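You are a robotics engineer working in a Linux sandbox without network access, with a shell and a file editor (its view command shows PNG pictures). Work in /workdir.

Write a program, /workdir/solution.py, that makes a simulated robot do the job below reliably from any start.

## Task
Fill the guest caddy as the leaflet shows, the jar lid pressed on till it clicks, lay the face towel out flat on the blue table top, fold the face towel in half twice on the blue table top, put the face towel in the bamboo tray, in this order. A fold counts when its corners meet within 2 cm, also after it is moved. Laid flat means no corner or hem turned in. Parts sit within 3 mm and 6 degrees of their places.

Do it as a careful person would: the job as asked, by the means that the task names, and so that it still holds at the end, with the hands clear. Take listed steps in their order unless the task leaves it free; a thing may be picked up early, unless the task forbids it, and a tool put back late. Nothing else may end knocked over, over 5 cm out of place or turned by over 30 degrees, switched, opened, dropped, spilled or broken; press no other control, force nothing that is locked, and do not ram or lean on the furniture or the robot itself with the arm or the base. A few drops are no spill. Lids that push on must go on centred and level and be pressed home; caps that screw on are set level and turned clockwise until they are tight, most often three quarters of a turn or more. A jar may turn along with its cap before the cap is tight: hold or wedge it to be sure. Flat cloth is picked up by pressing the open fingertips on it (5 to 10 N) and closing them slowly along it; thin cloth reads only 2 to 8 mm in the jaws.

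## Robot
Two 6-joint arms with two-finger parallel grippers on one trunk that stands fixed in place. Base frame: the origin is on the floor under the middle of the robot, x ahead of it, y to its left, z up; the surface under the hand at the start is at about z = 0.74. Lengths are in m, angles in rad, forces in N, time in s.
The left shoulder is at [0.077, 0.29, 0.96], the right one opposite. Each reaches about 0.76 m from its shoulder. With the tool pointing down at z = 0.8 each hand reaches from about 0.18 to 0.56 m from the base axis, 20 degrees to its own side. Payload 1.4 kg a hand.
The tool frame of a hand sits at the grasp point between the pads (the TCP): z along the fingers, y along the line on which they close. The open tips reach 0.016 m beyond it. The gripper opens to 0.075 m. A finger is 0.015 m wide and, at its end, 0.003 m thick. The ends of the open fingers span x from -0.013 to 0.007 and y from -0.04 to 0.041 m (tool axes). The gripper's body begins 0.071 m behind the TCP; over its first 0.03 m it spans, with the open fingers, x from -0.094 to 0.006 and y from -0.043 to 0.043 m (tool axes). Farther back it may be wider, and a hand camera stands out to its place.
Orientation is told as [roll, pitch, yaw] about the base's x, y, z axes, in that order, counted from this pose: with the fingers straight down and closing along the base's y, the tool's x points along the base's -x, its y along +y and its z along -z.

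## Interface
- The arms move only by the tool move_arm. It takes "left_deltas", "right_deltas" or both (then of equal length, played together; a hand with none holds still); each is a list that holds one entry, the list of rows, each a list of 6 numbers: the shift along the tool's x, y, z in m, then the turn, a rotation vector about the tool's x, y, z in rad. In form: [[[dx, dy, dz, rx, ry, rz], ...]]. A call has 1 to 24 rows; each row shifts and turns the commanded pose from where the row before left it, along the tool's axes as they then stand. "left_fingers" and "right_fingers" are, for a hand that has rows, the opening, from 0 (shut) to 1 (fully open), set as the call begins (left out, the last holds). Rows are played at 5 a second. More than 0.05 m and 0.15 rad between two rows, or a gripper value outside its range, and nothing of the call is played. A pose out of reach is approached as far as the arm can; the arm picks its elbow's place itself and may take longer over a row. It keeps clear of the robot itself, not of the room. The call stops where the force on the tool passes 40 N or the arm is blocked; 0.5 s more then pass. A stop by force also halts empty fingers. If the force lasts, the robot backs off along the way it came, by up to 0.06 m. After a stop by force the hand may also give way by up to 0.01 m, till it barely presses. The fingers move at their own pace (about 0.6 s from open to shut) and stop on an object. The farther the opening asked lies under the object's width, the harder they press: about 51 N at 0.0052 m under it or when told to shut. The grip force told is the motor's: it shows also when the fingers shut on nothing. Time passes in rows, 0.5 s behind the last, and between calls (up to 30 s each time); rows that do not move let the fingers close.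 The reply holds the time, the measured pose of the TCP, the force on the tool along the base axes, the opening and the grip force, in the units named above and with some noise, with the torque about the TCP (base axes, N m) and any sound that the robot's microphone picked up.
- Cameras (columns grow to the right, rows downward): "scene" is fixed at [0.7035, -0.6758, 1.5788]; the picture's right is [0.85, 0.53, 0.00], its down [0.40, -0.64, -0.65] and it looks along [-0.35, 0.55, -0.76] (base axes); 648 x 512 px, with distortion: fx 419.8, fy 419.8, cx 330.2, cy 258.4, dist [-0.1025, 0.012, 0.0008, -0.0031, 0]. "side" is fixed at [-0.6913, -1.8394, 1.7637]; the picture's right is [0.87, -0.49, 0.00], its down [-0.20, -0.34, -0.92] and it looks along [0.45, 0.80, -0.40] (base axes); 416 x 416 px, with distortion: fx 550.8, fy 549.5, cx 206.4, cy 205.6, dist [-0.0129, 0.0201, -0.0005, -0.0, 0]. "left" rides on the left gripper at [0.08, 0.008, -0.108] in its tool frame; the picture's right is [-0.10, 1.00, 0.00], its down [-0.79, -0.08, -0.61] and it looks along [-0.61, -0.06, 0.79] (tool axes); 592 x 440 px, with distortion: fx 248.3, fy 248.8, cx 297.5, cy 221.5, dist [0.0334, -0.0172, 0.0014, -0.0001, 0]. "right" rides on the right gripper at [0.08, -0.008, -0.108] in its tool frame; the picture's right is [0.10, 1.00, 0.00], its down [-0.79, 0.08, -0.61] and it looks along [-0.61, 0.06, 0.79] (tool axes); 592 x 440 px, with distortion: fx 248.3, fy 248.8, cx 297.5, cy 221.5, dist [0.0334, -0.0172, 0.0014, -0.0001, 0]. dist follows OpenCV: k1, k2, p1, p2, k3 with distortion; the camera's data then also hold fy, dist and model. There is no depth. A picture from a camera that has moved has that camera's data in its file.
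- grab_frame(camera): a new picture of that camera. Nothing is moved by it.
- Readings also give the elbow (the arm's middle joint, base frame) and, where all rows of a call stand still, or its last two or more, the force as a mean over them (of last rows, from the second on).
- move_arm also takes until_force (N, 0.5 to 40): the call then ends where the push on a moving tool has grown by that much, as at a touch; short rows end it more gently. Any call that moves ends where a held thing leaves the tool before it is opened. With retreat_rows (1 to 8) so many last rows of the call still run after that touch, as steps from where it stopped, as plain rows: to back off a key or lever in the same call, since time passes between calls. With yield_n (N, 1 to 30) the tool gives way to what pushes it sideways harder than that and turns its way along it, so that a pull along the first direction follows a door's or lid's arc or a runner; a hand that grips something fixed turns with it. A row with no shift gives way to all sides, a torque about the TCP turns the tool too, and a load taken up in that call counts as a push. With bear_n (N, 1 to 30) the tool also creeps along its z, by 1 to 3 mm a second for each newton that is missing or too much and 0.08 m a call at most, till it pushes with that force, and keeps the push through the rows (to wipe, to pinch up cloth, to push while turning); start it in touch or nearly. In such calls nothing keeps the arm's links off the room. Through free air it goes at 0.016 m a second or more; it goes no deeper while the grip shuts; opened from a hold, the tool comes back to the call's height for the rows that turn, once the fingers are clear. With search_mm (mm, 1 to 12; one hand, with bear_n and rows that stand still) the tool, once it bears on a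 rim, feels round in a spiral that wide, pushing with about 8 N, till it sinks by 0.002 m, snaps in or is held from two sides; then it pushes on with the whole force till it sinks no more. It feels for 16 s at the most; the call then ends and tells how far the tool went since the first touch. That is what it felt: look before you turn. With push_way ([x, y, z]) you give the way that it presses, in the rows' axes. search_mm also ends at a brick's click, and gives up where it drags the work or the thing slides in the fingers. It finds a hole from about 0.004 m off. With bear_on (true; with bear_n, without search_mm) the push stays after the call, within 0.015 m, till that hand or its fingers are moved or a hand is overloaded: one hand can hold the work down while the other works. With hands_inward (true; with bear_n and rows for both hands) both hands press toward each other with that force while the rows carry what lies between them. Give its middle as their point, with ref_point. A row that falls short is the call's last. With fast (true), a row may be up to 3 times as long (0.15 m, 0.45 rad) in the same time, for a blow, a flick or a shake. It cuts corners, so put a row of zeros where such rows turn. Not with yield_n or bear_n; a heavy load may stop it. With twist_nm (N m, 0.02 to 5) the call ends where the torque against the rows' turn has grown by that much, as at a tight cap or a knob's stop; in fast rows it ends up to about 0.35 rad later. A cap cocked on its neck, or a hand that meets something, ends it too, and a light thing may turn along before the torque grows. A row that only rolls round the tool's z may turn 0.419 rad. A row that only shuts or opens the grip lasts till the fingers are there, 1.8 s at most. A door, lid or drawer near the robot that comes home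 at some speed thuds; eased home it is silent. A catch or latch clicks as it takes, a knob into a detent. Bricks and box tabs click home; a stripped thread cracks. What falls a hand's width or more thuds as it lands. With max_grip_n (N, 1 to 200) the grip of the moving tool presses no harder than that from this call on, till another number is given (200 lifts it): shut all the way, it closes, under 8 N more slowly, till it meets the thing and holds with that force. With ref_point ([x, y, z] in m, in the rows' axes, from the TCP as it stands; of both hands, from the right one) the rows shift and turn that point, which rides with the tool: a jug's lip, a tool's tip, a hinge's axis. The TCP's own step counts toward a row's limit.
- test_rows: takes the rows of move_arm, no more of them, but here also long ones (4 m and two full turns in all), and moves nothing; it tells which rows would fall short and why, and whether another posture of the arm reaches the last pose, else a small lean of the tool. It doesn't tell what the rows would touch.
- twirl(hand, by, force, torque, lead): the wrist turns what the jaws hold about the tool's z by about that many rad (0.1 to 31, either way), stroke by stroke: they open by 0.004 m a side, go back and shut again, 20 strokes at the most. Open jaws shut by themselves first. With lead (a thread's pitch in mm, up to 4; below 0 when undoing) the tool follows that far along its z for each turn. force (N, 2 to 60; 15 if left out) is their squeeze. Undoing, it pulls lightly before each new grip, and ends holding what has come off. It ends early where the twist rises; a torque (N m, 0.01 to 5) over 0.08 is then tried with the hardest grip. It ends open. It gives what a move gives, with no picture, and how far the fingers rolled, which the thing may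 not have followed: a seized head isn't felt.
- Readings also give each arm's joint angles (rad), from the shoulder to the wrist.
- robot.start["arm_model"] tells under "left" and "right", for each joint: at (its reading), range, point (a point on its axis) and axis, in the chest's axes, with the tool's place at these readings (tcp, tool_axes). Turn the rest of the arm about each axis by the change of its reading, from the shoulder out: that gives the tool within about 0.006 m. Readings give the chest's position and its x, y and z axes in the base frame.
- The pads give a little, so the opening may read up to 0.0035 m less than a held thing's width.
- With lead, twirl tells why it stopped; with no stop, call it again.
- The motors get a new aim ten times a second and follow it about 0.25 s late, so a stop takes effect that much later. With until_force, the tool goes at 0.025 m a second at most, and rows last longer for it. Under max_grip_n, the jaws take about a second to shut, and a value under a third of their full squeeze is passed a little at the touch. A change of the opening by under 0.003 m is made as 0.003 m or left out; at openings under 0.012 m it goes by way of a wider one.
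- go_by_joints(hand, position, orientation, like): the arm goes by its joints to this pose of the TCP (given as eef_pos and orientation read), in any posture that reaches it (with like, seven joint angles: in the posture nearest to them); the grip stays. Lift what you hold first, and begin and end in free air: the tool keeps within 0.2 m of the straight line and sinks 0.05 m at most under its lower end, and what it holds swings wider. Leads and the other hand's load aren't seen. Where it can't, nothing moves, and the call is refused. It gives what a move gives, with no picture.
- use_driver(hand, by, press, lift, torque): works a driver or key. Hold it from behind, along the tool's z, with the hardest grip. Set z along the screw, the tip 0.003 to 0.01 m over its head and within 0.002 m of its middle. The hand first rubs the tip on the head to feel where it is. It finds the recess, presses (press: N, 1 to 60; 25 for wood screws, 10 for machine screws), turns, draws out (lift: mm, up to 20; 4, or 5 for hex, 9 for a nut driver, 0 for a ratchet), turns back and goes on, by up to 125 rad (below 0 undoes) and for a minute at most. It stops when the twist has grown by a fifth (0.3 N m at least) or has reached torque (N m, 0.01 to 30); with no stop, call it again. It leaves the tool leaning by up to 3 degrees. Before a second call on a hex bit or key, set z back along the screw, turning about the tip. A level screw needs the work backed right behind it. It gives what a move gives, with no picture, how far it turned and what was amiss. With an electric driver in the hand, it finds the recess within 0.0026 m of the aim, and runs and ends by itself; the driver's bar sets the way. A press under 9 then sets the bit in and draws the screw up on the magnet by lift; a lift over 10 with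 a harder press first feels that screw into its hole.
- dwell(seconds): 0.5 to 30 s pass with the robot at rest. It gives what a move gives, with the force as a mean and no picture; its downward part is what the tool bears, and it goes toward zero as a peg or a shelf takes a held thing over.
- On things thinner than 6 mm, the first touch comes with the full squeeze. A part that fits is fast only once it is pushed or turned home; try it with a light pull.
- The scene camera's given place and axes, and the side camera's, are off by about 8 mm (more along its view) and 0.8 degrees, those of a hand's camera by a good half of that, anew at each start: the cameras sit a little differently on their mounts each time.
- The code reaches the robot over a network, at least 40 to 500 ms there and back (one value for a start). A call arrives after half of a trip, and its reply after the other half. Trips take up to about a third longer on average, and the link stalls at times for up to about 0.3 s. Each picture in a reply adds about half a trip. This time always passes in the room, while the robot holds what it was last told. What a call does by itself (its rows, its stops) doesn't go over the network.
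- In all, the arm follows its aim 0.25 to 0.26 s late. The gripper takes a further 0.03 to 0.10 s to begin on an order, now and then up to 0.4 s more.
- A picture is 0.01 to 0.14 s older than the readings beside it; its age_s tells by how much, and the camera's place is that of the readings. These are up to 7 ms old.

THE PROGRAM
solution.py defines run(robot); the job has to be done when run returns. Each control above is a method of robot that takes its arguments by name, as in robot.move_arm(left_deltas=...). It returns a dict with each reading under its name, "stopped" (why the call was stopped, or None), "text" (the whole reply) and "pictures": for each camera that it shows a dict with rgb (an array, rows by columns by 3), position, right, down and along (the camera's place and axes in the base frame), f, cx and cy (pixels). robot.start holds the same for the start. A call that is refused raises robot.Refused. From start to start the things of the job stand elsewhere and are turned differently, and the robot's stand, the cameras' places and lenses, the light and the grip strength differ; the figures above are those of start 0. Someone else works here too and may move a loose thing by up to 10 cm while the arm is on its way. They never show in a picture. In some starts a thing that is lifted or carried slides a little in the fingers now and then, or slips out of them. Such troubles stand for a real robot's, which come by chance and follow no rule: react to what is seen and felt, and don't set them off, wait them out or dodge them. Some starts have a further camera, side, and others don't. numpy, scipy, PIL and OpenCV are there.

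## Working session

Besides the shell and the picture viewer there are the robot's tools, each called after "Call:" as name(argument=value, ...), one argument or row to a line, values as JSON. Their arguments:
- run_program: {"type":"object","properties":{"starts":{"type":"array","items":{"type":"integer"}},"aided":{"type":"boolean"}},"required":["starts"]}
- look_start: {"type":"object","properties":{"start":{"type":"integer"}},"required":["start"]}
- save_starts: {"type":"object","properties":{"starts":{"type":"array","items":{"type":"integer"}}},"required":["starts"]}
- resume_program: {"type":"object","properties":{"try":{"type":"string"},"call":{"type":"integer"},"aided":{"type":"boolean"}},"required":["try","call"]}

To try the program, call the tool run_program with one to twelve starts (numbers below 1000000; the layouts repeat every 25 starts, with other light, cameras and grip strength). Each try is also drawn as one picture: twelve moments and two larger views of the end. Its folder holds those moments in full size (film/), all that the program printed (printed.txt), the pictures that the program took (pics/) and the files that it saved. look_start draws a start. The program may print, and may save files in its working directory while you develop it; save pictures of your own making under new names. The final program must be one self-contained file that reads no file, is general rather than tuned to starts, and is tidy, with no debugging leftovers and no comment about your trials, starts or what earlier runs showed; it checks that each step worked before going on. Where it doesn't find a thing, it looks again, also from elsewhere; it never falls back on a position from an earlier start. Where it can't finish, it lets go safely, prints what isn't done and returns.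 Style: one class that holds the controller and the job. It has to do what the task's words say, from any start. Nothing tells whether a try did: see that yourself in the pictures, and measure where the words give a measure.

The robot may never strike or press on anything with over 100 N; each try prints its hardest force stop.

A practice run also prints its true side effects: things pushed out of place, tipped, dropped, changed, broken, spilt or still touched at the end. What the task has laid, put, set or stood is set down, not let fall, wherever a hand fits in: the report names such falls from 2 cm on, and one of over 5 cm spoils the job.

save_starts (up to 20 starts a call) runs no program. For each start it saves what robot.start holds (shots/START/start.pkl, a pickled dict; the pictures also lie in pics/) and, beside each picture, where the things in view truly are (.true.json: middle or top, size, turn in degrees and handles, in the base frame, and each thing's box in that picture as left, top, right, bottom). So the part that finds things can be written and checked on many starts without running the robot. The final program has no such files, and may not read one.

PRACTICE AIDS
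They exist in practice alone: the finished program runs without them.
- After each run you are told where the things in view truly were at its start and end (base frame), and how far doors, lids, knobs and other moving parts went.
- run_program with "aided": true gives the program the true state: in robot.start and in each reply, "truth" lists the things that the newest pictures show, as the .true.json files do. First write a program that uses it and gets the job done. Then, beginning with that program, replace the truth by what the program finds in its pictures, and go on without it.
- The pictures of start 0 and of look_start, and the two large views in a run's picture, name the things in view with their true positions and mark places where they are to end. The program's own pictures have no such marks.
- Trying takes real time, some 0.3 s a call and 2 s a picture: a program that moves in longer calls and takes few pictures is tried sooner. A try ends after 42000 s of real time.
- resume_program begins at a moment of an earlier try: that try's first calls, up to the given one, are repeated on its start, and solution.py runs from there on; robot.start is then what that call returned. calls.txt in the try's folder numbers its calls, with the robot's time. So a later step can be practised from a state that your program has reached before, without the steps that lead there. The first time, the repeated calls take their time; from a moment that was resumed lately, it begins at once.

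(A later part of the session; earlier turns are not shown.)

```bash
cd /workdir/dev; cp -r ../src src_055; cat > e1.py <<'E'
from ed import edit
edit('src/70_towel.py',
('''    def spot(self, hand, corners, tip, yaw, roll=0.0, opening=PINCH, pitches=PITCHES, but=()):''','''    def aloft(self''',
'''    def spot(self, hand, corners, tip, yaw, rolls=(0.0,), opening=PINCH, pitches=PITCHES, but=()):
        """The fingers' ends at a place by some corners, the hand as upright as can be; or None."""
        yaw = self.facing(hand, tip, yaw)
        for lean, pitch, roll in sorted((abs(pitch) + 4 * abs(roll), pitch, roll)
                                        for pitch, roll in product(pitches, rolls)):
            if self.room(hand, tip_at(tip, tool_axes(yaw, pitch, roll)), opening, 0.04,
                         self.solids(*but)) > 0.006:
                return Record(corners=[Record(**vars(corner)) for corner in corners], tip=tip,
                              attitude=np.array([yaw, pitch, roll]),
                              cost=lean + 0.1 * abs(yaw - self.bearing(hand, tip)))
        return None

'''),
('''        return self.spot(hand, [corner], at(corner.xy + inset * corner.inward, CLOTH),
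                         heading(corner.inward) + SIDE[hand] * twist, but=but)
''','''        tip = at(corner.xy + inset * corner.inward, CLOTH)
        yaw = heading(corner.inward) + SIDE[hand] * twist
        rolls = np.sign(np.sin(self.bearing(hand, tip) - yaw)) * np.array([0.0, 0.12, 0.24])
        return self.spot(hand, [corner], tip, yaw, rolls, but=but)
'''),
('''                         roll, opening, but=["tray"])''','''                         [roll], opening, but=["tray"])'''),
('take = (cost < 1 or not over) and self.take_spot','take = self.take_spot'))
E
cat ed.py; python e1.py; cat >> lk.py <<'E'
ARMS={}
def job(e):
    J=GuestCaddyJob.__new__(GuestCaddyJob); vars(J).update(pickle.loads(e['state']))
    if not ARMS: ARMS.update(GuestCaddyJob(Fake(pickle.load(open('/workdir/shots/0/start.pkl','rb')))).arms)
    J.arms=ARMS; vars(J).setdefault('sag',dict.fromkeys(HANDS,np.zeros(6))); vars(J).setdefault('lag',dict.fromkeys(HANDS,LAG)); return J
def good_hems(e): return [h for h in hems(e['cl']) if min(l:=[label(e,c.xy) for c in h.ends])>=0 and (l[0]-l[1])%2]
E
cat > e2.py <<'E'
from lk import *
SQ={}; t0=time.time()
for e in [e for e in LOOKS if e['kind']=='lay' and e['open']<.93 and e['run'][:3] in('054','055')][int(sys.argv[1])::2]:
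    J=job(e); sq=SQ.setdefault(e['run'],None); sq=SQ[e['run']]=J.towel_place() if sq is None else sq; out=[]
    for h in good_hems(e)[:3]:
        P=J.plan_lay(h,sq); out.append('d%.1f x%.2f,%.2f '%(h.doubt,h.ends[0].xy[0],h.ends[1].xy[0])+('-' if P is None else 'c%.1f '%plan_cost(P)+' '.join(('S' if abs(o.put.attitude[0])<.8 else 'g')+'%.2f'%abs(o.take.attitude[2]) for o in P.values())))
    print(e['run'][2:3]+'_'+e['run'][9:],e['call'],e['open'],' | '.join(out),flush=True)
print(time.time()-t0)
E
(OMP_NUM_THREADS=1 python e2.py 0 > /tmp/a0.txt 2>&1 &); OMP_NUM_THREADS=1 python e2.py 1 > /tmp/a1.txt 2>&1; sleep 15; cat /tmp/a0.txt /tmp/a1.txt | sort
```

```text
def edit(p,*pairs):
    p='/workdir/'+p; s=open(p).read()
    for pr in pairs:
        if len(pr)==2:
            assert s.count(pr[0])>=1,(p,pr[0]); s=s.replace(*pr)
        else:
            a=s.index(pr[0]); b=s.index(pr[1],a+1) if pr[1] else len(s); s=s[:a]+pr[2]+s[b:]
    open(p,'w').write(s)
140.78920674324036
145.81704425811768
4_115 203 0.47 
4_115 315 0.57 d0.2 x0.45,0.46 c1.0 g0.00 g0.00
4_115 341 0.59 d0.1 x0.44,0.48 c1.0 g0.00 g0.00
4_151 207 0.51 
4_156 135 0.74 d0.1 x0.45,0.43 c1.0 g0.00 g0.00
4_156 289 0.49 d0.0 x0.23,0.22 c0.5 g0.00 g0.00
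4_165 198 0.51 
4_165 253 0.7 d0.2 x0.56,0.41 c2.0 g0.00 g0.24 | d3.8 x0.33,0.56 -
4_176 176 0.61 d0.0 x0.43,0.49 c1.5 g0.00 g0.00
4_176 48 0.55 d0.7 x0.52,0.31 c2.0 g0.00 S0.00 | d1.5 x0.31,0.29 c1.7 S0.00 g0.00
4_181 289 0.51 
4_181 315 0.55 d0.2 x0.42,0.40 c1.0 g0.00 g0.00
4_190 142 0.53 d3.6 x0.51,0.34 c1.0 g0.00 g0.00 | d6.4 x0.35,0.46 c2.1 S0.00 g0.00
4_190 170 0.57 d0.2 x0.51,0.39 c1.0 g0.00 g0.00
4_190 326 0.69 d0.4 x0.58,0.30 c3.8 g0.00 S0.24 | d1.6 x0.49,0.58 c2.6 g0.12 S0.00 | d3.9 x0.30,0.28 c1.5 g0.00 S0.00
4_201 222 0.5 d0.9 x0.45,0.43 c1.1 g0.00 g0.00
4_201 384 0.52 
4_206 273 0.52 
4_206 300 0.58 d0.1 x0.23,0.48 c2.8 S0.00 g0.00
4_215 253 0.65 d0.1 x0.50,0.44 c1.0 g0.00 g0.00
4_226 51 0.6 d0.4 x0.55,0.31 c2.2 g0.00 S0.00 | d1.6 x0.31,0.29 c1.7 S0.00 g0.00 | d7.0 x0.41,0.55 c3.9 S0.00 S0.00
5_153 329 0.63 d0.3 x0.40,0.52 -
5_153 357 0.66 d0.2 x0.45,0.51 -
5_153 390 0.7 d0.2 x0.46,0.53 -
5_153 447 0.7 d0.7 x0.46,0.54 -
5_153 475 0.71 d1.2 x0.47,0.54 -
5_153 501 0.71 d0.2 x0.46,0.54 -
5_155 522 0.54 d0.5 x0.54,0.37 c1.0 g0.00 g0.00
5_167 249 0.42 d0.2 x0.30,0.47 c2.4 S0.00 g0.00
5_167 279 0.44 d0.5 x0.29,0.47 c2.4 S0.00 g0.00 | d3.6 x0.29,0.46 c2.4 S0.00 g0.00
5_167 304 0.44 
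5_167 360 0.56 d0.3 x0.48,0.35 c1.9 g0.00 S0.00
5_167 387 0.6 d0.3 x0.50,0.38 c1.9 g0.00 S0.00
5_167 414 0.52 d1.9 x0.31,0.52 c2.7 S0.00 g0.00
5_167 484 0.48 d0.7 x0.29,0.49 c2.6 S0.00 g0.00 | d5.7 x0.49,0.35 c3.4 S0.00 S0.00
5_169 255 0.82 d0.3 x0.50,0.62 - | d1.2 x0.62,0.35 - | d1.8 x0.35,0.31 c1.5 g0.00 S0.00
5_169 285 0.87 d0.2 x0.62,0.34 c2.6 g0.00 S0.00 | d0.2 x0.34,0.31 c0.5 g0.00 g0.00 | d0.2 x0.49,0.62 -
5_169 421 0.58 d0.2 x0.54,0.44 c1.2 g0.00 g0.00
5_170 381 0.66 d0.5 x0.30,0.54 c5.1 S0.00 S0.00 | d0.8 x0.54,0.37 c2.1 g0.00 S0.00
5_170 427 0.92 d0.2 x0.57,0.49 c1.1 g0.00 g0.00 | d0.3 x0.29,0.57 -
5_172 417 0.59 d1.6 x0.56,0.46 c1.1 g0.00 g0.00
5_172 443 0.58 d2.8 x0.56,0.46 c1.1 g0.00 g0.00
5_172 469 0.58 d0.2 x0.56,0.46 c1.1 g0.00 g0.00
5_240 286 0.7 d0.2 x0.30,0.55 c2.5 S0.00 g0.00 | d0.2 x0.55,0.41 c2.0 g0.00 g0.24
5_240 312 0.61 d0.2 x0.31,0.54 c2.9 g0.12 S0.00
5_240 337 0.6 d0.4 x0.30,0.53 c2.3 S0.00 g0.00
5_240 392 0.63 d0.5 x0.31,0.55 c4.0 S0.00 S0.00 | d2.3 x0.55,0.36 c1.5 g0.00 g0.12
5_240 421 0.6 d0.9 x0.31,0.54 c4.2 S0.00 S0.00 | d5.9 x0.54,0.40 c2.3 g0.00 S0.00
5_240 475 0.62 d0.9 x0.32,0.55 c4.4 S0.00 S0.00 | d7.0 x0.55,0.42 c2.3 g0.00 S0.00
5_240 506 0.53 d0.8 x0.30,0.52 c2.4 S0.00 g0.00
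5_251 204 0.55 d2.0 x0.31,0.52 c4.1 S0.00 S0.00 | d2.9 x0.52,0.40 c1.9 g0.00 S0.00
5_251 256 0.49 
5_251 304 0.29 d3.9 x0.24,0.46 c3.7 S0.00 S0.00 | d3.9 x0.24,0.46 c2.5 g0.00 S0.00
5_251 48 0.58 d0.6 x0.52,0.30 c2.0 g0.00 S0.00 | d2.0 x0.30,0.30 c1.7 S0.00 g0.00
5_265 364 0.83 d0.2 x0.48,0.55 - | d0.2 x0.55,0.26 c3.0 g0.00 S0.00
5_265 389 0.89 d0.2 x0.50,0.57 c3.1 S0.00 g0.12 | d0.5 x0.57,0.30 c2.8 g0.00 S0.00
5_265 416 0.92 d0.2 x0.54,0.56 c1.5 g0.12 g0.00 | d0.4 x0.56,0.28 c2.4 S0.00 g0.00
5_265 475 0.92 d0.2 x0.53,0.58 c2.0 g0.24 g0.00 | d0.6 x0.58,0.30 c3.6 g0.00 S0.24
5_276 280 0.67 d0.2 x0.52,0.44 c1.0 g0.00 g0.00
5_276 54 0.59 d0.8 x0.53,0.31 c2.0 g0.00 S0.00 | d1.6 x0.31,0.30 c1.8 g0.00 S0.00
5_276 79 0.59 d0.4 x0.53,0.30 c2.2 g0.00 S0.00 | d1.9 x0.30,0.30 c1.7 S0.00 g0.00
5_281 381 0.57 d0.0 x0.38,0.42 c1.0 g0.00 g0.00
5_281 483 0.84 d0.5 x0.24,0.52 c3.2 S0.00 g0.00 | d2.0 x0.52,0.42 c1.0 g0.00 g0.00 | d2.6 x0.52,0.45 c1.0 g0.00 g0.00
```

```bash
cd /workdir/dev; cat > t_qc.py <<'E'
# near pictures of the quarter's free corner, with the true corners
from lib import *
import re
out=[]
for run in sys.argv[1:]:
  for d in sorted(glob.glob('/workdir/runs/%s_start*'%run)):
    L=open(d+'/log.txt').read().split('\n'); on=False; ks=[]
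    for l in L:
        if re.search('STEP (tray|even)',l): on=True
        elif 'STEP' in l: on=False
        if on and 'near right' in l: ks.append(int(l[1:].split()[0])); on=False
    if not ks: continue
    r=d.split('/')[-1]; D=run_log(r); S=states(r)
    for b in ks:
        k=max(x for x in S if x<=b); J=job_at(D,S,k); J.robot.r=D['calls'][b-1][2]; v=J.look('right'); t=towel_truth(J.robot.r)
        if t: out.append((r[2:3]+'_'+r[9:]+':%d'%b,vars(v),np.array(t['own_corners'])))
pickle.dump(out,open('/tmp/qc.pkl','wb')); print(len(out))
E
python t_qc.py 052 053 055; cat > e1.py <<'E'
from lib import *
ims=[]
for n,v,c in pickle.load(open('/tmp/qc.pkl','rb')):
    w=norm(c[:,None,:2]-c[:,:2]).max()
    if w>.04: continue
    v=Record(**v); uv=project(v,c); m=uv.mean(0); s=2.2; o=big(v,s); 
    for p in c: dots(o,project(v,p[None]),s,(0,0,255),2)
    x,y=(m*s).astype(int); o=cv2.copyMakeBorder(o,200,200,200,200,0)[y+200-130:y+200+130,x+200-130:x+200+130][::-1,::-1].copy()
    ims.append(cv2.putText(o,n+' w%d'%(w*1e3),(2,14),0,.5,(0,0,255),1))
ims=ims[:24]
while len(ims)%6: ims.append(ims[0]*0)
cv2.imwrite('/workdir/view/a.png',np.vstack([np.hstack(ims[i:i+6]) for i in range(0,len(ims),6)]))
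E
python e1.py
```

```text
32
```

View /workdir/view/a.png

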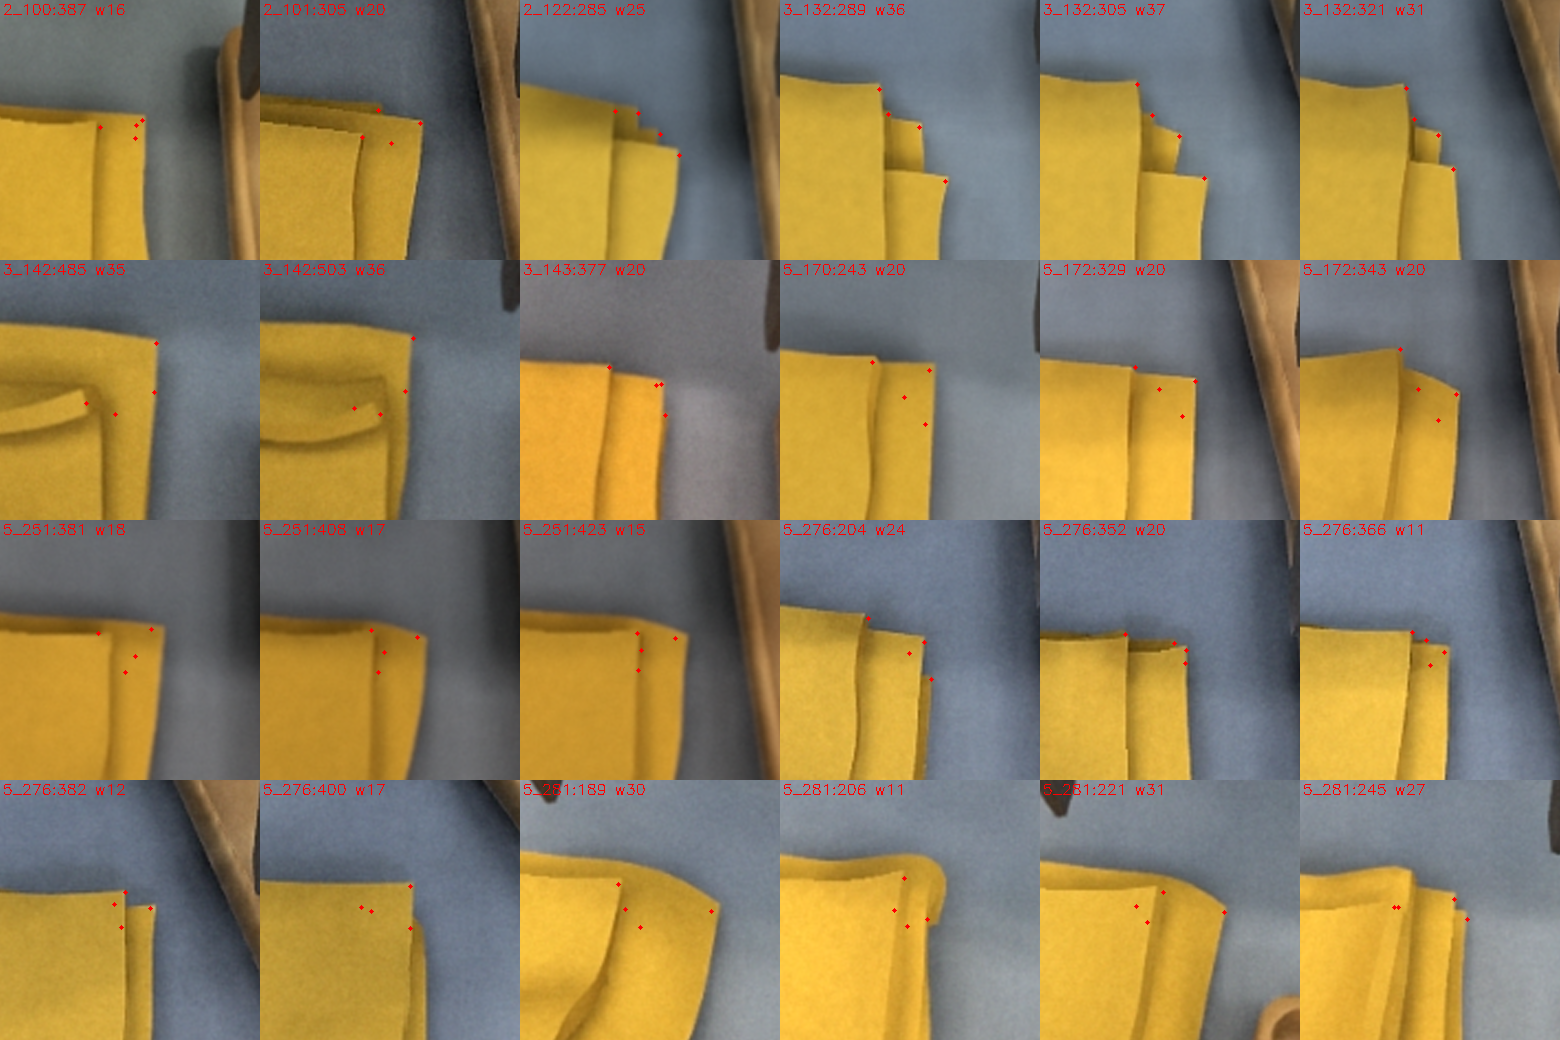

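```bash
cd /workdir; grep -n "^def solid\b\|^def solid(" -A8 src/*.py; grep -n "^def solid_of" -A10 src/*.py; grep -n "^def gaps" -A12 src/*.py; grep -n '"tray"' src/20_shapes.py src/50_core.py; sed -n 1,75p src/50_core.py; grep -n "^def pose_of" -A4 src/*.py; grep -n "^def tip_at" -A4 src/*.py
```

```text
src/37_body.py:48:def solid(p, axes, size, corner=0.0):
src/37_body.py-49-    """A box with rounded upright edges; p is the middle of its foot, size as for a shape."""
src/37_body.py-50-    return Record(middle=p + axes[:, 2] * size[2] / 2, axes=axes, corner=corner,
src/37_body.py-51-                  half=np.array([size[0] - corner, size[1] - corner, size[2] / 2]))
src/37_body.py-52-
src/37_body.py-53-
src/37_body.py-54-def solid_of(name, thing):
src/37_body.py-55-    size = SHAPES[name].size
src/37_body.py-56-    return solid(thing.p, thing.axes, size, 0.0 if SHAPES[name].period else size[0])
src/37_body.py:54:def solid_of(name, thing):
src/37_body.py-55-    size = SHAPES[name].size
src/37_body.py-56-    return solid(thing.p, thing.axes, size, 0.0 if SHAPES[name].period else size[0])
src/37_body.py-57-
src/37_body.py-58-
src/37_body.py-59-def gaps(points, solids):
src/37_body.py-60-    """The least distance from the points to each of the solids; below zero inside it."""
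src/37_body.py-61-    least = []
src/37_body.py-62-    for box in solids:
src/37_body.py-63-        out = np.abs((points - box.middle) @ box.axes) - box.half
src/37_body.py-64-        aside = norm(np.maximum(out[:, :2], 0)) + np.minimum(out[:, :2].max(1), 0) - box.corner
src/37_body.py:59:def gaps(points, solids):
src/37_body.py-60-    """The least distance from the points to each of the solids; below zero inside it."""
src/37_body.py-61-    least = []
src/37_body.py-62-    for box in solids:
src/37_body.py-63-        out = np.abs((points - box.middle) @ box.axes) - box.half
src/37_body.py-64-        aside = norm(np.maximum(out[:, :2], 0)) + np.minimum(out[:, :2].max(1), 0) - box.corner
src/37_body.py-65-        out = np.column_stack([aside, out[:, 2]])
src/37_body.py-66-        least.append((norm(np.maximum(out, 0)) + np.minimum(out.max(1), 0)).min())
src/37_body.py-67-    return np.array(least or [np.inf])
src/37_body.py-68-
src/37_body.py-69-
src/37_body.py-70-def body_gap(arm, q, opening):
src/37_body.py-71-    """The gap between a hand and the robot's stand, its trunk and its own upper arm."""
src/20_shapes.py:38:    "tray": shape(["wood"], [[ring(0.105, 0.105, 0.011, z) for z in (0.0, 0.022)]],
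src/50_core.py:12:LANDMARK = {"caddy": np.arange(42, 45), "tray": np.arange(45, 48)}


# ---------------------------------------------------------------------------- the controller

# What the filter holds.  For each arm: the lasting and the passing errors of its joint readings,
# the turn and shift of its camera on the mount, and the shift of the whole arm.  Then x, y and
# yaw of the caddy and of the tray.
LASTING = {"left": np.arange(0, 6), "right": np.arange(21, 27)}
PASSING = {"left": np.arange(6, 12), "right": np.arange(27, 33)}
MOUNT = {"left": np.arange(12, 18), "right": np.arange(33, 39)}
SHIFT = {"left": np.arange(18, 21), "right": np.arange(39, 42)}
LANDMARK = {"caddy": np.arange(42, 45), "tray": np.arange(45, 48)}
PASSING_SPREAD = np.array([0.0015, 0.002, 0.002, 0.002, 0.002, 0.003])

STIFFNESS = np.array([80.0, 80.0, 80.0, 40.0, 10.0, 10.0])   # of the joints, N m per rad
LAG = np.array([0.004, 0.016, 0.009, 0.01, 0.007, 0.007])    # of a joint behind its aim, rad

# Where the hands look from at first: x, y, yaw and pitch.
LOOKOUTS = {
    "left": [(0.38, 0.26, 0.0, 0.25), (0.37, 0.42, 1.2, 0.0), (0.36, 0.2, -1.1, 0.0),
             (0.27, 0.44, 0.1, 0.0)],
    "right": [(0.29, -0.36, 0.0, 0.05), (0.39, -0.42, -0.9, 0.0), (0.38, -0.34, 0.9, 0.0),
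              (0.39, -0.08, 0.8, 0.25)]}
PITCHES = (0.0, 0.15, 0.3, 0.45, 0.6, 0.7, -0.2, -0.4, -0.6)


class GuestCaddyJob:
    """The robot's controller, and the job in terms of it."""

    def __init__(self, robot):
        self.robot, self.reading = robot, robot.start
        chest = np.array(robot.start["chest position"])
        self.arms = {hand: chain(robot.start["arm_model"][hand], chest) for hand in HANDS}
        self.aims = {hand: self.angles(hand) for hand in HANDS}
        self.adrift = set()
        self.sag, self.lag = dict.fromkeys(HANDS, np.zeros(6)), dict.fromkeys(HANDS, LAG)
        self.last_seen = dict(self.aims)
        self.mean, self.spread = np.zeros(48), np.zeros((48, 48))
        self.cameras, self.table = {}, {}
        for hand in HANDS:
            self.reset(LASTING[hand], [0.02, 0.02, 0.025, 0.05, 0.05, 0.05])
            self.reset(SHIFT[hand], [0.003] * 3)
            # Straight ahead of the shoulder the readings put the TCP within millimetres, so the
            # two errors largely cancel there.
            arm = self.arms[hand]
            ahead = reach(arm, at(arm.points[0] + [0.34, 0.0, 0.0], TABLE + 0.06), DOWN)[0]
            tcp, _, *joints = forward(arm, ahead)
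            tie = np.eye(len(self.mean))
            tie[np.ix_(SHIFT[hand], LASTING[hand])] = -jacobian(tcp, *joints)[3:]
            self.spread = tie @ self.spread @ tie.T
            self.reset(PASSING[hand], PASSING_SPREAD)
            self.reset(MOUNT[hand], [0.008] * 3 + [0.005] * 3)
            view = make_view(robot.start["pictures"][hand])
            p, axes = self.read_pose(hand)
            self.cameras[hand] = ((view.place - p) @ axes, view.axes @ axes)
            self.table[hand] = np.array([130.0, 145.0, 160.0])
        self.fingers_seen = set()
        self.things, self.held = {}, {}
        self.seated, self.shifted, self.heard = [], [], []
        self.table_front = self.leaflet = self.heap = None
        self.had_mishap = False
        self.cloth = np.empty((0, 2))
        self.hems_tried, self.tugs = [], 0

    # ------------------------------------------------------------------------ where the arms are

    def read_pose(self, hand):
        turn = Rotation.from_euler("xyz", self.reading[hand + "_orientation"])
        return np.array(self.reading[hand + "_eef_pos"]), turn.as_matrix() @ DOWN

    def angles(self, hand, pose=None):
        """The joint angles that go with a pose as it is read, by default the present one."""
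        arm = self.arms[hand]
        near = np.array(self.reading[hand + "_joint angles"])[arm.used]
        return inverse(arm, *(pose or self.read_pose(hand)), near, margin=-0.1)[0]
src/37_body.py:118:def pose_of(spot):
src/37_body.py-119-    return tip_at(spot.tip, tool_axes(*spot.attitude))
src/37_body.py-120-
src/37_body.py-121-
src/37_body.py-122-def plan_cost(plan):
src/37_body.py:109:def tip_at(tip, axes):
src/37_body.py-110-    """The pose that puts the fingers' ends at a place."""
src/37_body.py-111-    return tip - axes @ TIP, axes
src/37_body.py-112-
src/37_body.py-113-
```

```bash
cd /workdir/dev; cat > e1.py <<'E'
from ed import edit
edit('src/50_core.py',('self.hems_tried, self.tugs = [], 0','self.tried = []   # where the towel was taken and let go since it was last shaken out'))
edit('src/35_cloth.py',
('''BITE = 0.017 ''','''DEEP = 0.075            # the same where both are to stand on the top layer, and take that alone
BITE = 0.017 '''),
('''SQUEEZED =''','''# The flat towel is laid a little askew.  Folded once, its upper half then ends farther right than
# the lower, and the second fold, in which it has the shorter way, brings the two level.
SLANT = 0.06
SQUEEZED ='''),
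('''        inner, short = turn[between[20:-20]], TOWEL - 0.001 * len(between)''','''    return sorted(found''',
'''        extra = 0.001 * len(between) - TOWEL
        if abs(extra) < 0.07:
            doubt = (0.8 * (a.doubt + b.doubt) + max(40 * extra, -20 * extra - 0.2, 0.0)
                     + 1.5 * max(0.0, turn[between[20:-20]].max() - 0.3))
            found.append(Record(ends=(a, b), middle=(a.xy + b.xy) / 2, doubt=doubt))
'''),
('''    return sorted(found, key=lambda hem: hem.doubt)
''','''    return found
'''),
(''', in the outline's order, the likeliest first."""''',''', in the outline's order, each with a doubt."""'''),
)
edit('src/70_towel.py',
('''            corners = square @ yawed(yaw)[:2, :2].T + [x, y]
''','''            turn = np.array([[1.0, -SLANT, 0.0], [0.0, 1.0, 0.0], UP]) @ yawed(yaw).T
            corners = square @ turn[:2, :2] + [x, y]
'''),
('gaps(sheet @ yawed(yaw).T + [x, y, CLOTH], columns)','gaps(sheet @ turn + [x, y, CLOTH], columns)'),
('gaps(camera @ yawed(yaw).T + [x, y, CLOTH], solids)','gaps(camera @ turn + [x, y, CLOTH], solids)'),
('''    def spot(self, hand''','''    def off_tray(self, points):
        """How far each of the points lies outside the tray's rim."""
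        tray = self.things["tray"]
        return np.abs((points - tray.p[:2]) @ tray.axes[:2, :2]).max(1) - SHAPES["tray"].size[0]

    def astride_rim(self, pose, opening):
        """Whether the tray's rim would be between the ends of the open fingers, or under one."""
        p, axes = pose
        off = self.off_tray((p + axes @ TIP + np.outer([-0.5, 0.5], opening * axes[:, 1]))[:, :2])
        return off.min() < 0.007 and off.max() > -0.017

    def spot(self, hand'''),
('''            if self.room(hand, tip_at(tip, tool_axes(yaw, pitch, roll)), opening, 0.04,
                         self.solids(*but)) > 0.006:
''','''            pose = tip_at(tip, tool_axes(yaw, pitch, roll))
            if not self.astride_rim(pose, opening + 0.008) \\
                    and self.room(hand, pose, opening, 0.04, self.solids(*but)) > 0.006:
'''),
('''so high over them."""
''','''so high over them."""
        if any(self.astride_rim(pose, opening) for pose in poses.values()):
            raise Trouble("the towel is too close to the tray's rim")
'''),
('''    def scoop(self''','''    def let_slip''',
'''    def edge_spot(self, corner, inward, along, roll, opening):
        """Where the right hand begins to scoop an edge that runs along a way from a corner: the
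        hand leans, so that one finger stands on the table outside and the other on the cloth."""
        tip = at(corner + 0.05 * along + (opening / 2 * np.cos(roll) - 0.008) * inward,
                 TABLE + opening / 2 * abs(np.sin(roll)))
        spot = self.spot("right", [Record(xy=corner, inward=unit(inward + along))], tip,
                         heading(np.sign(roll) * inward) - np.pi / 2, [roll], opening, but=["tray"])
        if spot is None:
            raise Trouble("no way to take the towel's edge")
        self.park("left")
        return spot

    def scoop(self, spot, inward, layers, opening, depth):
        """The right hand takes all layers at an edge: its lower finger slides so deep under them
        as the fingers shut.  Gives the way from the spot's corner to the fingers."""
        hand, thickness = "right", LAYER * layers
        self.sight({hand: spot}, partial(square_corner, z=TABLE + thickness / 2 + 0.002), OPENING)
        p, axes = pose_of(spot)
        self.press_on({hand: (p, axes)}, opening, 7.0, thickness + 0.004)
        lower = p - (opening / 2 - 0.002) * np.sign(spot.attitude[2]) * axes[:, 1]
        q = reach(self.true_arm(hand), lower + at((depth + 0.008) * inward, 0.8 * thickness - 0.002),
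                  axes)[0]
        way = q + self.give(hand, q, -7.0 * UP) - self.aims[hand]
        stop = self.play({hand: self.aims[hand] + np.outer([0.4, 0.8, 1.0, 1.0, 1.0], way)},
                         {hand: 0.0}, max_grip_n=50.0)
        if stop or not self.holds_cloth(hand, layers):
            self.let_slip({hand: -(depth + 0.008) * inward}, 0.8 * opening)
            raise Trouble(stop or "missed a layer of the towel")
        return self.tip(hand)[:2] - spot.corners[0].xy

'''),
('''    def best_lay(self''','''    def lay(self''',
'''    def best_lay(self, found, square):
        """The plan for the hem that is the surest and the easiest to take; or None."""
        best = (4.0, None)
        for hem in found[:6]:
            plan = hem.doubt < best[0] - 0.2 and self.plan_lay(hem, square)
            if plan and hem.doubt + 0.4 * plan_cost(plan) < best[0]:
                best = hem.doubt + 0.4 * plan_cost(plan), plan
        return best[1]

'''),
('''    def tug(self''','''    # ------------------------------------------------------------------------ folding''',
'''    def tug(self, corners, square, height, inset=INSET + 0.004, end=None):
        """Lifts the towel so high by the first of the corners that a hand can take, and draws it
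        to an end of the square's near side, by default that hand's own.  Gives that hand."""
        for corner in corners:
            hands = sorted(HANDS, key=lambda hand: norm(self.arms[hand].points[0, :2] - corner.xy))
            takes = [(take.cost + TWISTS[twist] + hands.index(hand), hand, take)
                     for hand, twist in product(hands, TWISTS)
                     if (take := self.take_spot(hand, corner, twist, inset, ["tray"]))]
            if takes:
                _, hand, take = min(takes, key=lambda option: option[0])
                self.tried.append(corner.xy)
                self.park(OTHER[hand])
                self.pinch({hand: take})
                xy, middle = self.tip(hand)[:2], square.mean(0)
                yaw = self.bearing(hand, middle) if height > 0.1 else take.attitude[0]
                self.carry({hand: [at(xy + share * height * (middle - xy), TABLE + rise * height)
                                   for share, rise in ((0.8, 0.4), (2.0, 1.0))]},
                           {hand: np.array([yaw, 0.0, 0.0])}, 0.025)
                self.put_cloth_down(square, HANDS[::1 if end in (None, hand) else -1])
                return hand
        raise Trouble("no way to take the towel")

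    def times_tried(self, xy):
        return sum(norm(xy - place) < 0.04 for place in self.tried)

    def shake_out(self, cloth, square, avoided, inset=INSET + 0.004):
        """Lets the towel hang from a corner that lies far from a place, and draws it out anew."""
        corners = cloth_corners(cloth) + [Record(xy=xy, inward=unit(cloth.middle - xy), doubt=3.0)
                                          for xy in cloth.points[::80]]
        corners.sort(key=lambda c: c.doubt + 2 * self.times_tried(c.xy) - 10 * norm(c.xy - avoided))
        self.tried = [self.tip(self.tug(corners, square, 0.36, inset))[:2]]

    def spread_out(self, cloth, square):
        """One step towards a flat towel: lays it out by a hem, draws in a hem that is too far off,
        or shakes it out by the end that trailed, which is a true corner as a rule."""
        share, found = cloth.area / TOWEL ** 2, hems(cloth)
        for hem in found:   # what has left the towel far from flat was rather a crease than a hem
            hem.doubt += self.times_tried(hem.middle) * np.interp(share, [0.8, 0.93], [2.1, 0.25])
        found.sort(key=lambda hem: hem.doubt)
        near = [hem for hem in found[:2] if hem.doubt < 2.0
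                and unit(hem.ends[1].xy - hem.ends[0].xy) @ unit(square[1] - square[0]) > 0.5]
        plan = self.best_lay(found, square)
        if plan:
            self.tried.append(np.mean([plan[hand].take.corners[0].xy for hand in HANDS], 0))
            self.lay(plan, square)
            self.tried += 2 * [square[:2].mean(0)]
        elif near:
            self.tried.append(near[0].middle)
            hand, corner = max(zip(HANDS, near[0].ends),
                               key=lambda end: norm(self.arms[end[0]].points[0, :2] - end[1].xy))
            self.tug([corner], square, 0.05, end=hand)
        elif len(self.tried) > 2 and share < 0.56:   # it lies doubled
            self.shake_out(cloth, square, self.tried[-1], DEEP)
        else:
            self.shake_out(cloth, square, self.tried[-1] if self.tried else cloth.middle)

'''),
('''    def side_spot(self''','''        if any(self.reading[hand + "_opening"] > 0.0065''',
'''    def side_spot(self, hand, near, far, inward):
        """Where a hand draws up a ridge across the middle of the side between two corners."""
        middle, away = (near.xy + far.xy) / 2, unit(far.xy - near.xy)
        ends = [Record(xy=middle + sign * 0.151 * away, inward=end.inward)
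                for sign, end in ((-1, near), (1, far))]
        for inset, twist in SIDE_HOLDS:
            spot = self.spot(hand, ends, at(middle + OFF_MIDDLE[hand] * away + inset * inward, CLOTH),
                             heading(inward) + twist, pitches=(0.3, 0.45, 0.6, 0.7))
            if spot:
                return spot
        raise Trouble("no way to take the towel's side")

    def fold_once(self, flat, square):
        """Both hands lift the towel by the middles of its sides and lay it down doubled, its
        crease towards the robot.  Gives the corners where it is to be expected."""
        corners, across = corners_of(flat), leftwards(flat)
        spots = {"left": self.side_spot("left", corners[0], corners[3], -across),
                 "right": self.side_spot("right", corners[1], corners[2], across)}
        self.pinch(spots, square_corner, 1, 0.04)
'''),
('''    def fold_again(self''','''        def arc(shares)''',
'''    def fold_again(self, half, square):
        """The right hand turns the left half of the doubled towel over onto the right half."""
        hand, left, opening = "right", leftwards(half), 0.048
        ahead = -turned_left(left)
        spot = self.edge_spot(half[3], -left, -ahead, -0.25, opening)
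        bite, beside = self.scoop(spot, -left, 2, opening, 0.044) @ np.array([-left, ahead]).T
        goal, start = Record(xy=half[2], inward=unit(left - ahead)), self.tip(hand)

'''),
('(beside + 0.001) * ahead + (bite - pushed) * left, TABLE + 0.02)','(beside + 0.001) * ahead + 0.017 * left, TABLE + 0.02)'),
('''    def move_folded(self''',None,
'''    def lift_folded(self, quarter, opening=0.052, roll=0.45, depth=0.026):
        """Lifts the folded towel by its open side.  Gives how far from the edges of its free corner
        the fingers hold it, and the hand's pitch."""
        hand, left = "right", leftwards(quarter)
        spot = self.edge_spot(quarter[2], left, turned_left(left), roll, opening)
        bite, beside = self.scoop(spot, left, 4, opening, depth) @ np.array([left, turned_left(left)]).T
        line = [self.tip(hand) + at(far * left, height) for far, height in
                ((0.0, 0.0), (0.02, 0.06), (0.07, 0.16 - bite), (0.09, 0.2 - bite))]
        self.carry({hand: line[1:]}, {hand: spot.attitude * [1, 1, 0.5]}, 0.015)
        if not self.holds_cloth(hand, 4):
            self.carry({hand: line[2::-1]}, {hand: spot.attitude}, 0.015)
            self.let_slip({hand: -(bite + 0.006) * left})
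            raise Trouble("lost a layer of the towel")
        return bite, beside, spot.attitude[1]

    def put_in_tray(self, quarter, square):
        """Draws the folded towel out in the tray, its open side towards the robot."""
        hand, above = "right", self.things["tray"].p + [-0.07, 0.0, 0.22]
        self.travel({hand: self.lifted(hand, (above, tool_axes(0.0, 0.1)), 0.0)}, OPENING)
        if "tray" not in self.look(hand).landmarks:
            del self.things["tray"]
            self.find(["tray"], [hand])
        bite, beside, pitch = self.lift_folded(quarter)
        tray, hanging = self.things["tray"], 0.15 - bite
        ahead = yawed(wrap(heading(tray.axes[:, 0]), np.pi / 2))[:2, 0]
        end = tray.p[:2] + (bite - 0.084) * ahead + (beside - 0.074) * turned_left(ahead)

        def lead(stations, roll, step, **options):
            self.carry({hand: [at(end + share * hanging * ahead, TABLE + height)
                               for share, height in stations]},
                       {hand: np.array([heading(ahead) - np.pi / 2, pitch, roll])}, step, **options)

        lead([(1.12, hanging + 0.06)], 0.3, 0.02, rest=3)
        lead([(1.12, hanging + 0.03), (0.87, 0.92 * hanging), (0.38, 0.48 * hanging), (0.13, 0.035),
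              (0.0, 0.027)], 0.5, 0.012)
        self.let_slip({hand: -(bite + 0.002) * ahead})
        return tray.p[:2] + 0.085 * np.array([[-1, 1], [-1, -1], [1, -1], [1, 1]])

    def in_place(self, cloth, lie, slack):
        """Whether the towel is in the tray when stored, and else wholly on the table."""
        off = self.off_tray(cloth.points)
        if lie is STORED:
            return off.max() < 0.003 + slack
        overhang = (self.table_front or 0.0) - cloth.points[:, 0].min()
        return max(overhang - 0.005, -off.min()) < 4 * slack + 0.01 * (lie is not FLAT)

    def do_towel(self):
        """Looks after each step whether the towel lies as it should.  A step that has left it as it
        was is tried again; where it has come to lie otherwise, all begins anew."""
        steps = (self.fold_once, self.fold_again, self.put_in_tray)
        square = self.towel_place()
        points, done, tries = square + [0.04, 0.0], 0, 0
        for look in range(60):
            lie, slack = (FLAT, HALF, QUARTER, STORED)[done], 0.0002 * max(look - 25, 0)
            try:
                cloth = self.see_towel(points, lie.level)
                points, corners = cloth.points[::20], neat_corners(cloth, lie, slack)
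                if corners is not None and self.in_place(cloth, lie, slack) and tries < 4:
                    if lie is STORED:
                        return
                    tries, self.tried = tries + 1, []
                    points = steps[done](corners, square)
                    done, tries = done + 1, 0
                    continue
                points = square = self.towel_place()
                done, tries = 0, 0
                if lie is FLAT:
                    self.spread_out(cloth, square)
                else:   # by the corner at which its layers are free
                    self.shake_out(cloth, square, cloth.middle + [0.1 if lie is STORED else -0.1, 0.1],
                                   DEEP)
            except Trouble as trouble:
                print("Towel:", trouble)
                self.put_cloth_down(square)
        raise Trouble("the towel is not folded and in the tray")
'''))
edit('src/35_cloth.py',
('''def raggedness(''','''def leftwards(corners):
    """The way from the right side of a towel to its left."""
    return unit(corners[0] - corners[1] + corners[3] - corners[2])


def raggedness('''),
('''# How the towel lies when flat''','''OFF_MIDDLE = {"left": 0.0, "right": 0.002}   # how far beyond that middle
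# How the towel lies when flat'''))
E
python e1.py; cd ..; sed -n '/def fold_again/,/def lift_folded/p' src/70_towel.py; grep -n "def play" -A32 src/55_move.py src/50_core.py | cut -d- -f3- | head -60; cat dev/t_dry.py
```

```text
    def fold_again(self, half, square):
        """The right hand turns the left half of the doubled towel over onto the right half."""
        hand, left, opening = "right", leftwards(half), 0.048
        ahead = -turned_left(left)
        spot = self.edge_spot(half[3], -left, -ahead, -0.25, opening)
        bite, beside = self.scoop(spot, -left, 2, opening, 0.044) @ np.array([-left, ahead]).T
        goal, start = Record(xy=half[2], inward=unit(left - ahead)), self.tip(hand)

        def arc(shares):
            end = at(goal.xy + (beside + 0.001) * ahead + 0.017 * left, TABLE + 0.02)
            return [start + share * (end - start) + 0.095 * np.sin(np.pi * share) * UP
                    for share in shares]

        def leaning(roll):
            return {hand: np.array([*spot.attitude[:2], roll])}

        put_roll = next((roll for roll in np.arange(0.85, 0.35, -0.1) if self.room(
            hand, tip_at(arc([1.0])[0], tool_axes(*leaning(roll)[hand])), 0.024, 0.0,
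            self.solids()) > 0.003), 0.35)
        self.carry({hand: arc(np.linspace(0.05, 0.5, 10))}, leaning(0.25), 0.015)
        goal.xy = square_corner(self.look(hand), goal, HALF.level)
        self.carry({hand: arc(np.linspace(0.55, 1.0, 10))}, leaning(put_roll), 0.012)
        self.let_slip({hand: -(bite + 0.004) * left}, 0.024)
        return goal.xy + TOWEL / 2 * np.array([left - ahead, -ahead, 0 * ahead, left])

    def lift_folded(self, quarter, opening=0.052, roll=0.45, depth=0.026):
src/55_move.py:4:    def play(self, aims, fingers=None, **options):
        """Takes the hands' aims through lists of joint angles, one row each; tells of a stop."""
        aims = {hand: np.array([self.aims[hand], *angles]) for hand, angles in aims.items()}
        while True:
            rows = {hand: self.rows(hand, angles) for hand, angles in aims.items()}
            long = np.any([(norm(r[:, :3]) > 0.048) | (norm(r[:, 3:]) > 0.145)
                           for r in rows.values()], 0)
            if not long.any():
                break
            i = np.flatnonzero(long)
            aims = {hand: np.insert(q, i + 1, (q[i] + q[i + 1]) / 2, 0) for hand, q in aims.items()}
        for hand, opening in (fingers or {}).items():
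            options[hand + "_fingers"] = float(np.clip(opening / OPENING, 0.0, 1.0))
        for first in range(0, len(long), 24):
            for hand in aims:
                options[hand + "_deltas"] = [rows[hand][first:first + 24].tolist()]
            self.reading = self.robot.move_arm(**options)
            self.heard.append(self.reading.get("heard", ""))
            stop = self.reading["stopped"] or next(
                (key for key in self.reading if "out of reach" in key), None)
            for hand in aims:
                self.aims[hand] = aims[hand][:first + 25][-1]
                if stop or "bear_n" in options:
                    self.aims[hand] = self.angles(hand)
                    self.adrift.add(hand)
            if stop:
                break
        return stop

    def rows(self, hand, angles):
        poses = [forward(self.arms[hand], q)[:2] for q in angles]
        return np.array([[*(p2 - p1) @ axes1, *rotvec(axes1.T @ axes2)]
                         for (p1, axes1), (p2, axes2) in zip(poses, poses[1:])])
from t_flip import *
import traceback
def dry(J):
    "perfect kinematic tracking; notes leans and gaps"
    J.reading=dict(J.reading); J.notes=[]; J.gap=1; J.rows_n=0
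    def play(aims,fingers=None,**o):
        for i in range(len(next(iter(aims.values())))):
            for h,a in aims.items(): J.aims[h]=np.array(a[i])
            J.gap=min(J.gap,arms_gap(J.arms,J.aims,.03)); J.rows_n+=1
        for h in aims:
            q=J.aims[h]; p,ax=forward(J.arms[h],q)[:2]
            J.reading[h+'_eef_pos']=p; J.reading[h+'_orientation']=Rotation.from_matrix(ax@DOWN).as_euler('xyz')
            full=np.array(J.reading[h+'_joint angles'],float); full[J.arms[h].used]=q; J.reading[h+'_joint angles']=full
        for h,w in (fingers or {}).items(): J.reading[h+'_opening']=max(w,.004)
    J.play=play; J.holds_cloth=lambda *a:True; J.look=lambda h:Record(landmarks=['tray','caddy']); J.give=lambda h,q,f:np.zeros(6)
    al=J.aloft
    def aloft(h,tips,atts):
        r=al(h,tips,atts); lean=max(norm(rotvec(a@tool_axes(*t).T)) for (p,a),t in zip(r,atts))
        bad=sum(not J.reaches(h,p,opening=.01) for p in r)
        if lean>.05 or bad: J.notes.append('%s%d:%.1f%s'%(h[0],J.step,lean,'!%d'%bad if bad else ''))
        J.step+=1; return r
    J.aloft=aloft
    lp=J.let_slip
    def ls(o,*a): J.notes.append("[%s]"%" ".join("%.2f"%J.attitude(h)[2] for h in o)); return lp(o,*a)
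    J.let_slip=ls
    sp=J.spot
    def spot(h,*a,**k):
        r=sp(h,*a,**k); J.notes.append('%s p%s'%(h[0],r and r.attitude[1])); return r
    J.spot=spot
import lib
LAG[:]=0
square_corner=lambda v,c,z=0:c.xy
GuestCaddyJob.scoop.__globals__['square_corner']=square_corner
if __name__=='__main__':
  for s in [int(a) for a in sys.argv[1:]] or [1,2,3,5,7,12,14,17,18,19,21,22]:
    J=full_job(s); dry(J); sq=J.towel_place(); pts=sq; print(s,'front %.3f'%J.table_front,'near',sq[0],sq[1])
    for f in (J.fold_once,J.fold_again,J.even_out,J.put_in_tray):
        J.notes=[];J.step=0;J.gap=1;J.rows_n=0;t0=time.time()
        try: old=pts; pts=f(pts,sq); pts=np.roll(pts,-np.argmin(pts@[1,-1]),0) if f!=J.even_out else old+.02*unit(old[0]-old[1])
        except Trouble as e: J.notes.append('TROUBLE %s'%e)
        print('   ',f.__name__[:9],' '.join(J.notes),'gap %.3f rows %d cpu %.1f'%(J.gap,J.rows_n,time.time()-t0))
        if 'TROUBLE' in ''.join(J.notes): break
        J.park('left','right')
```

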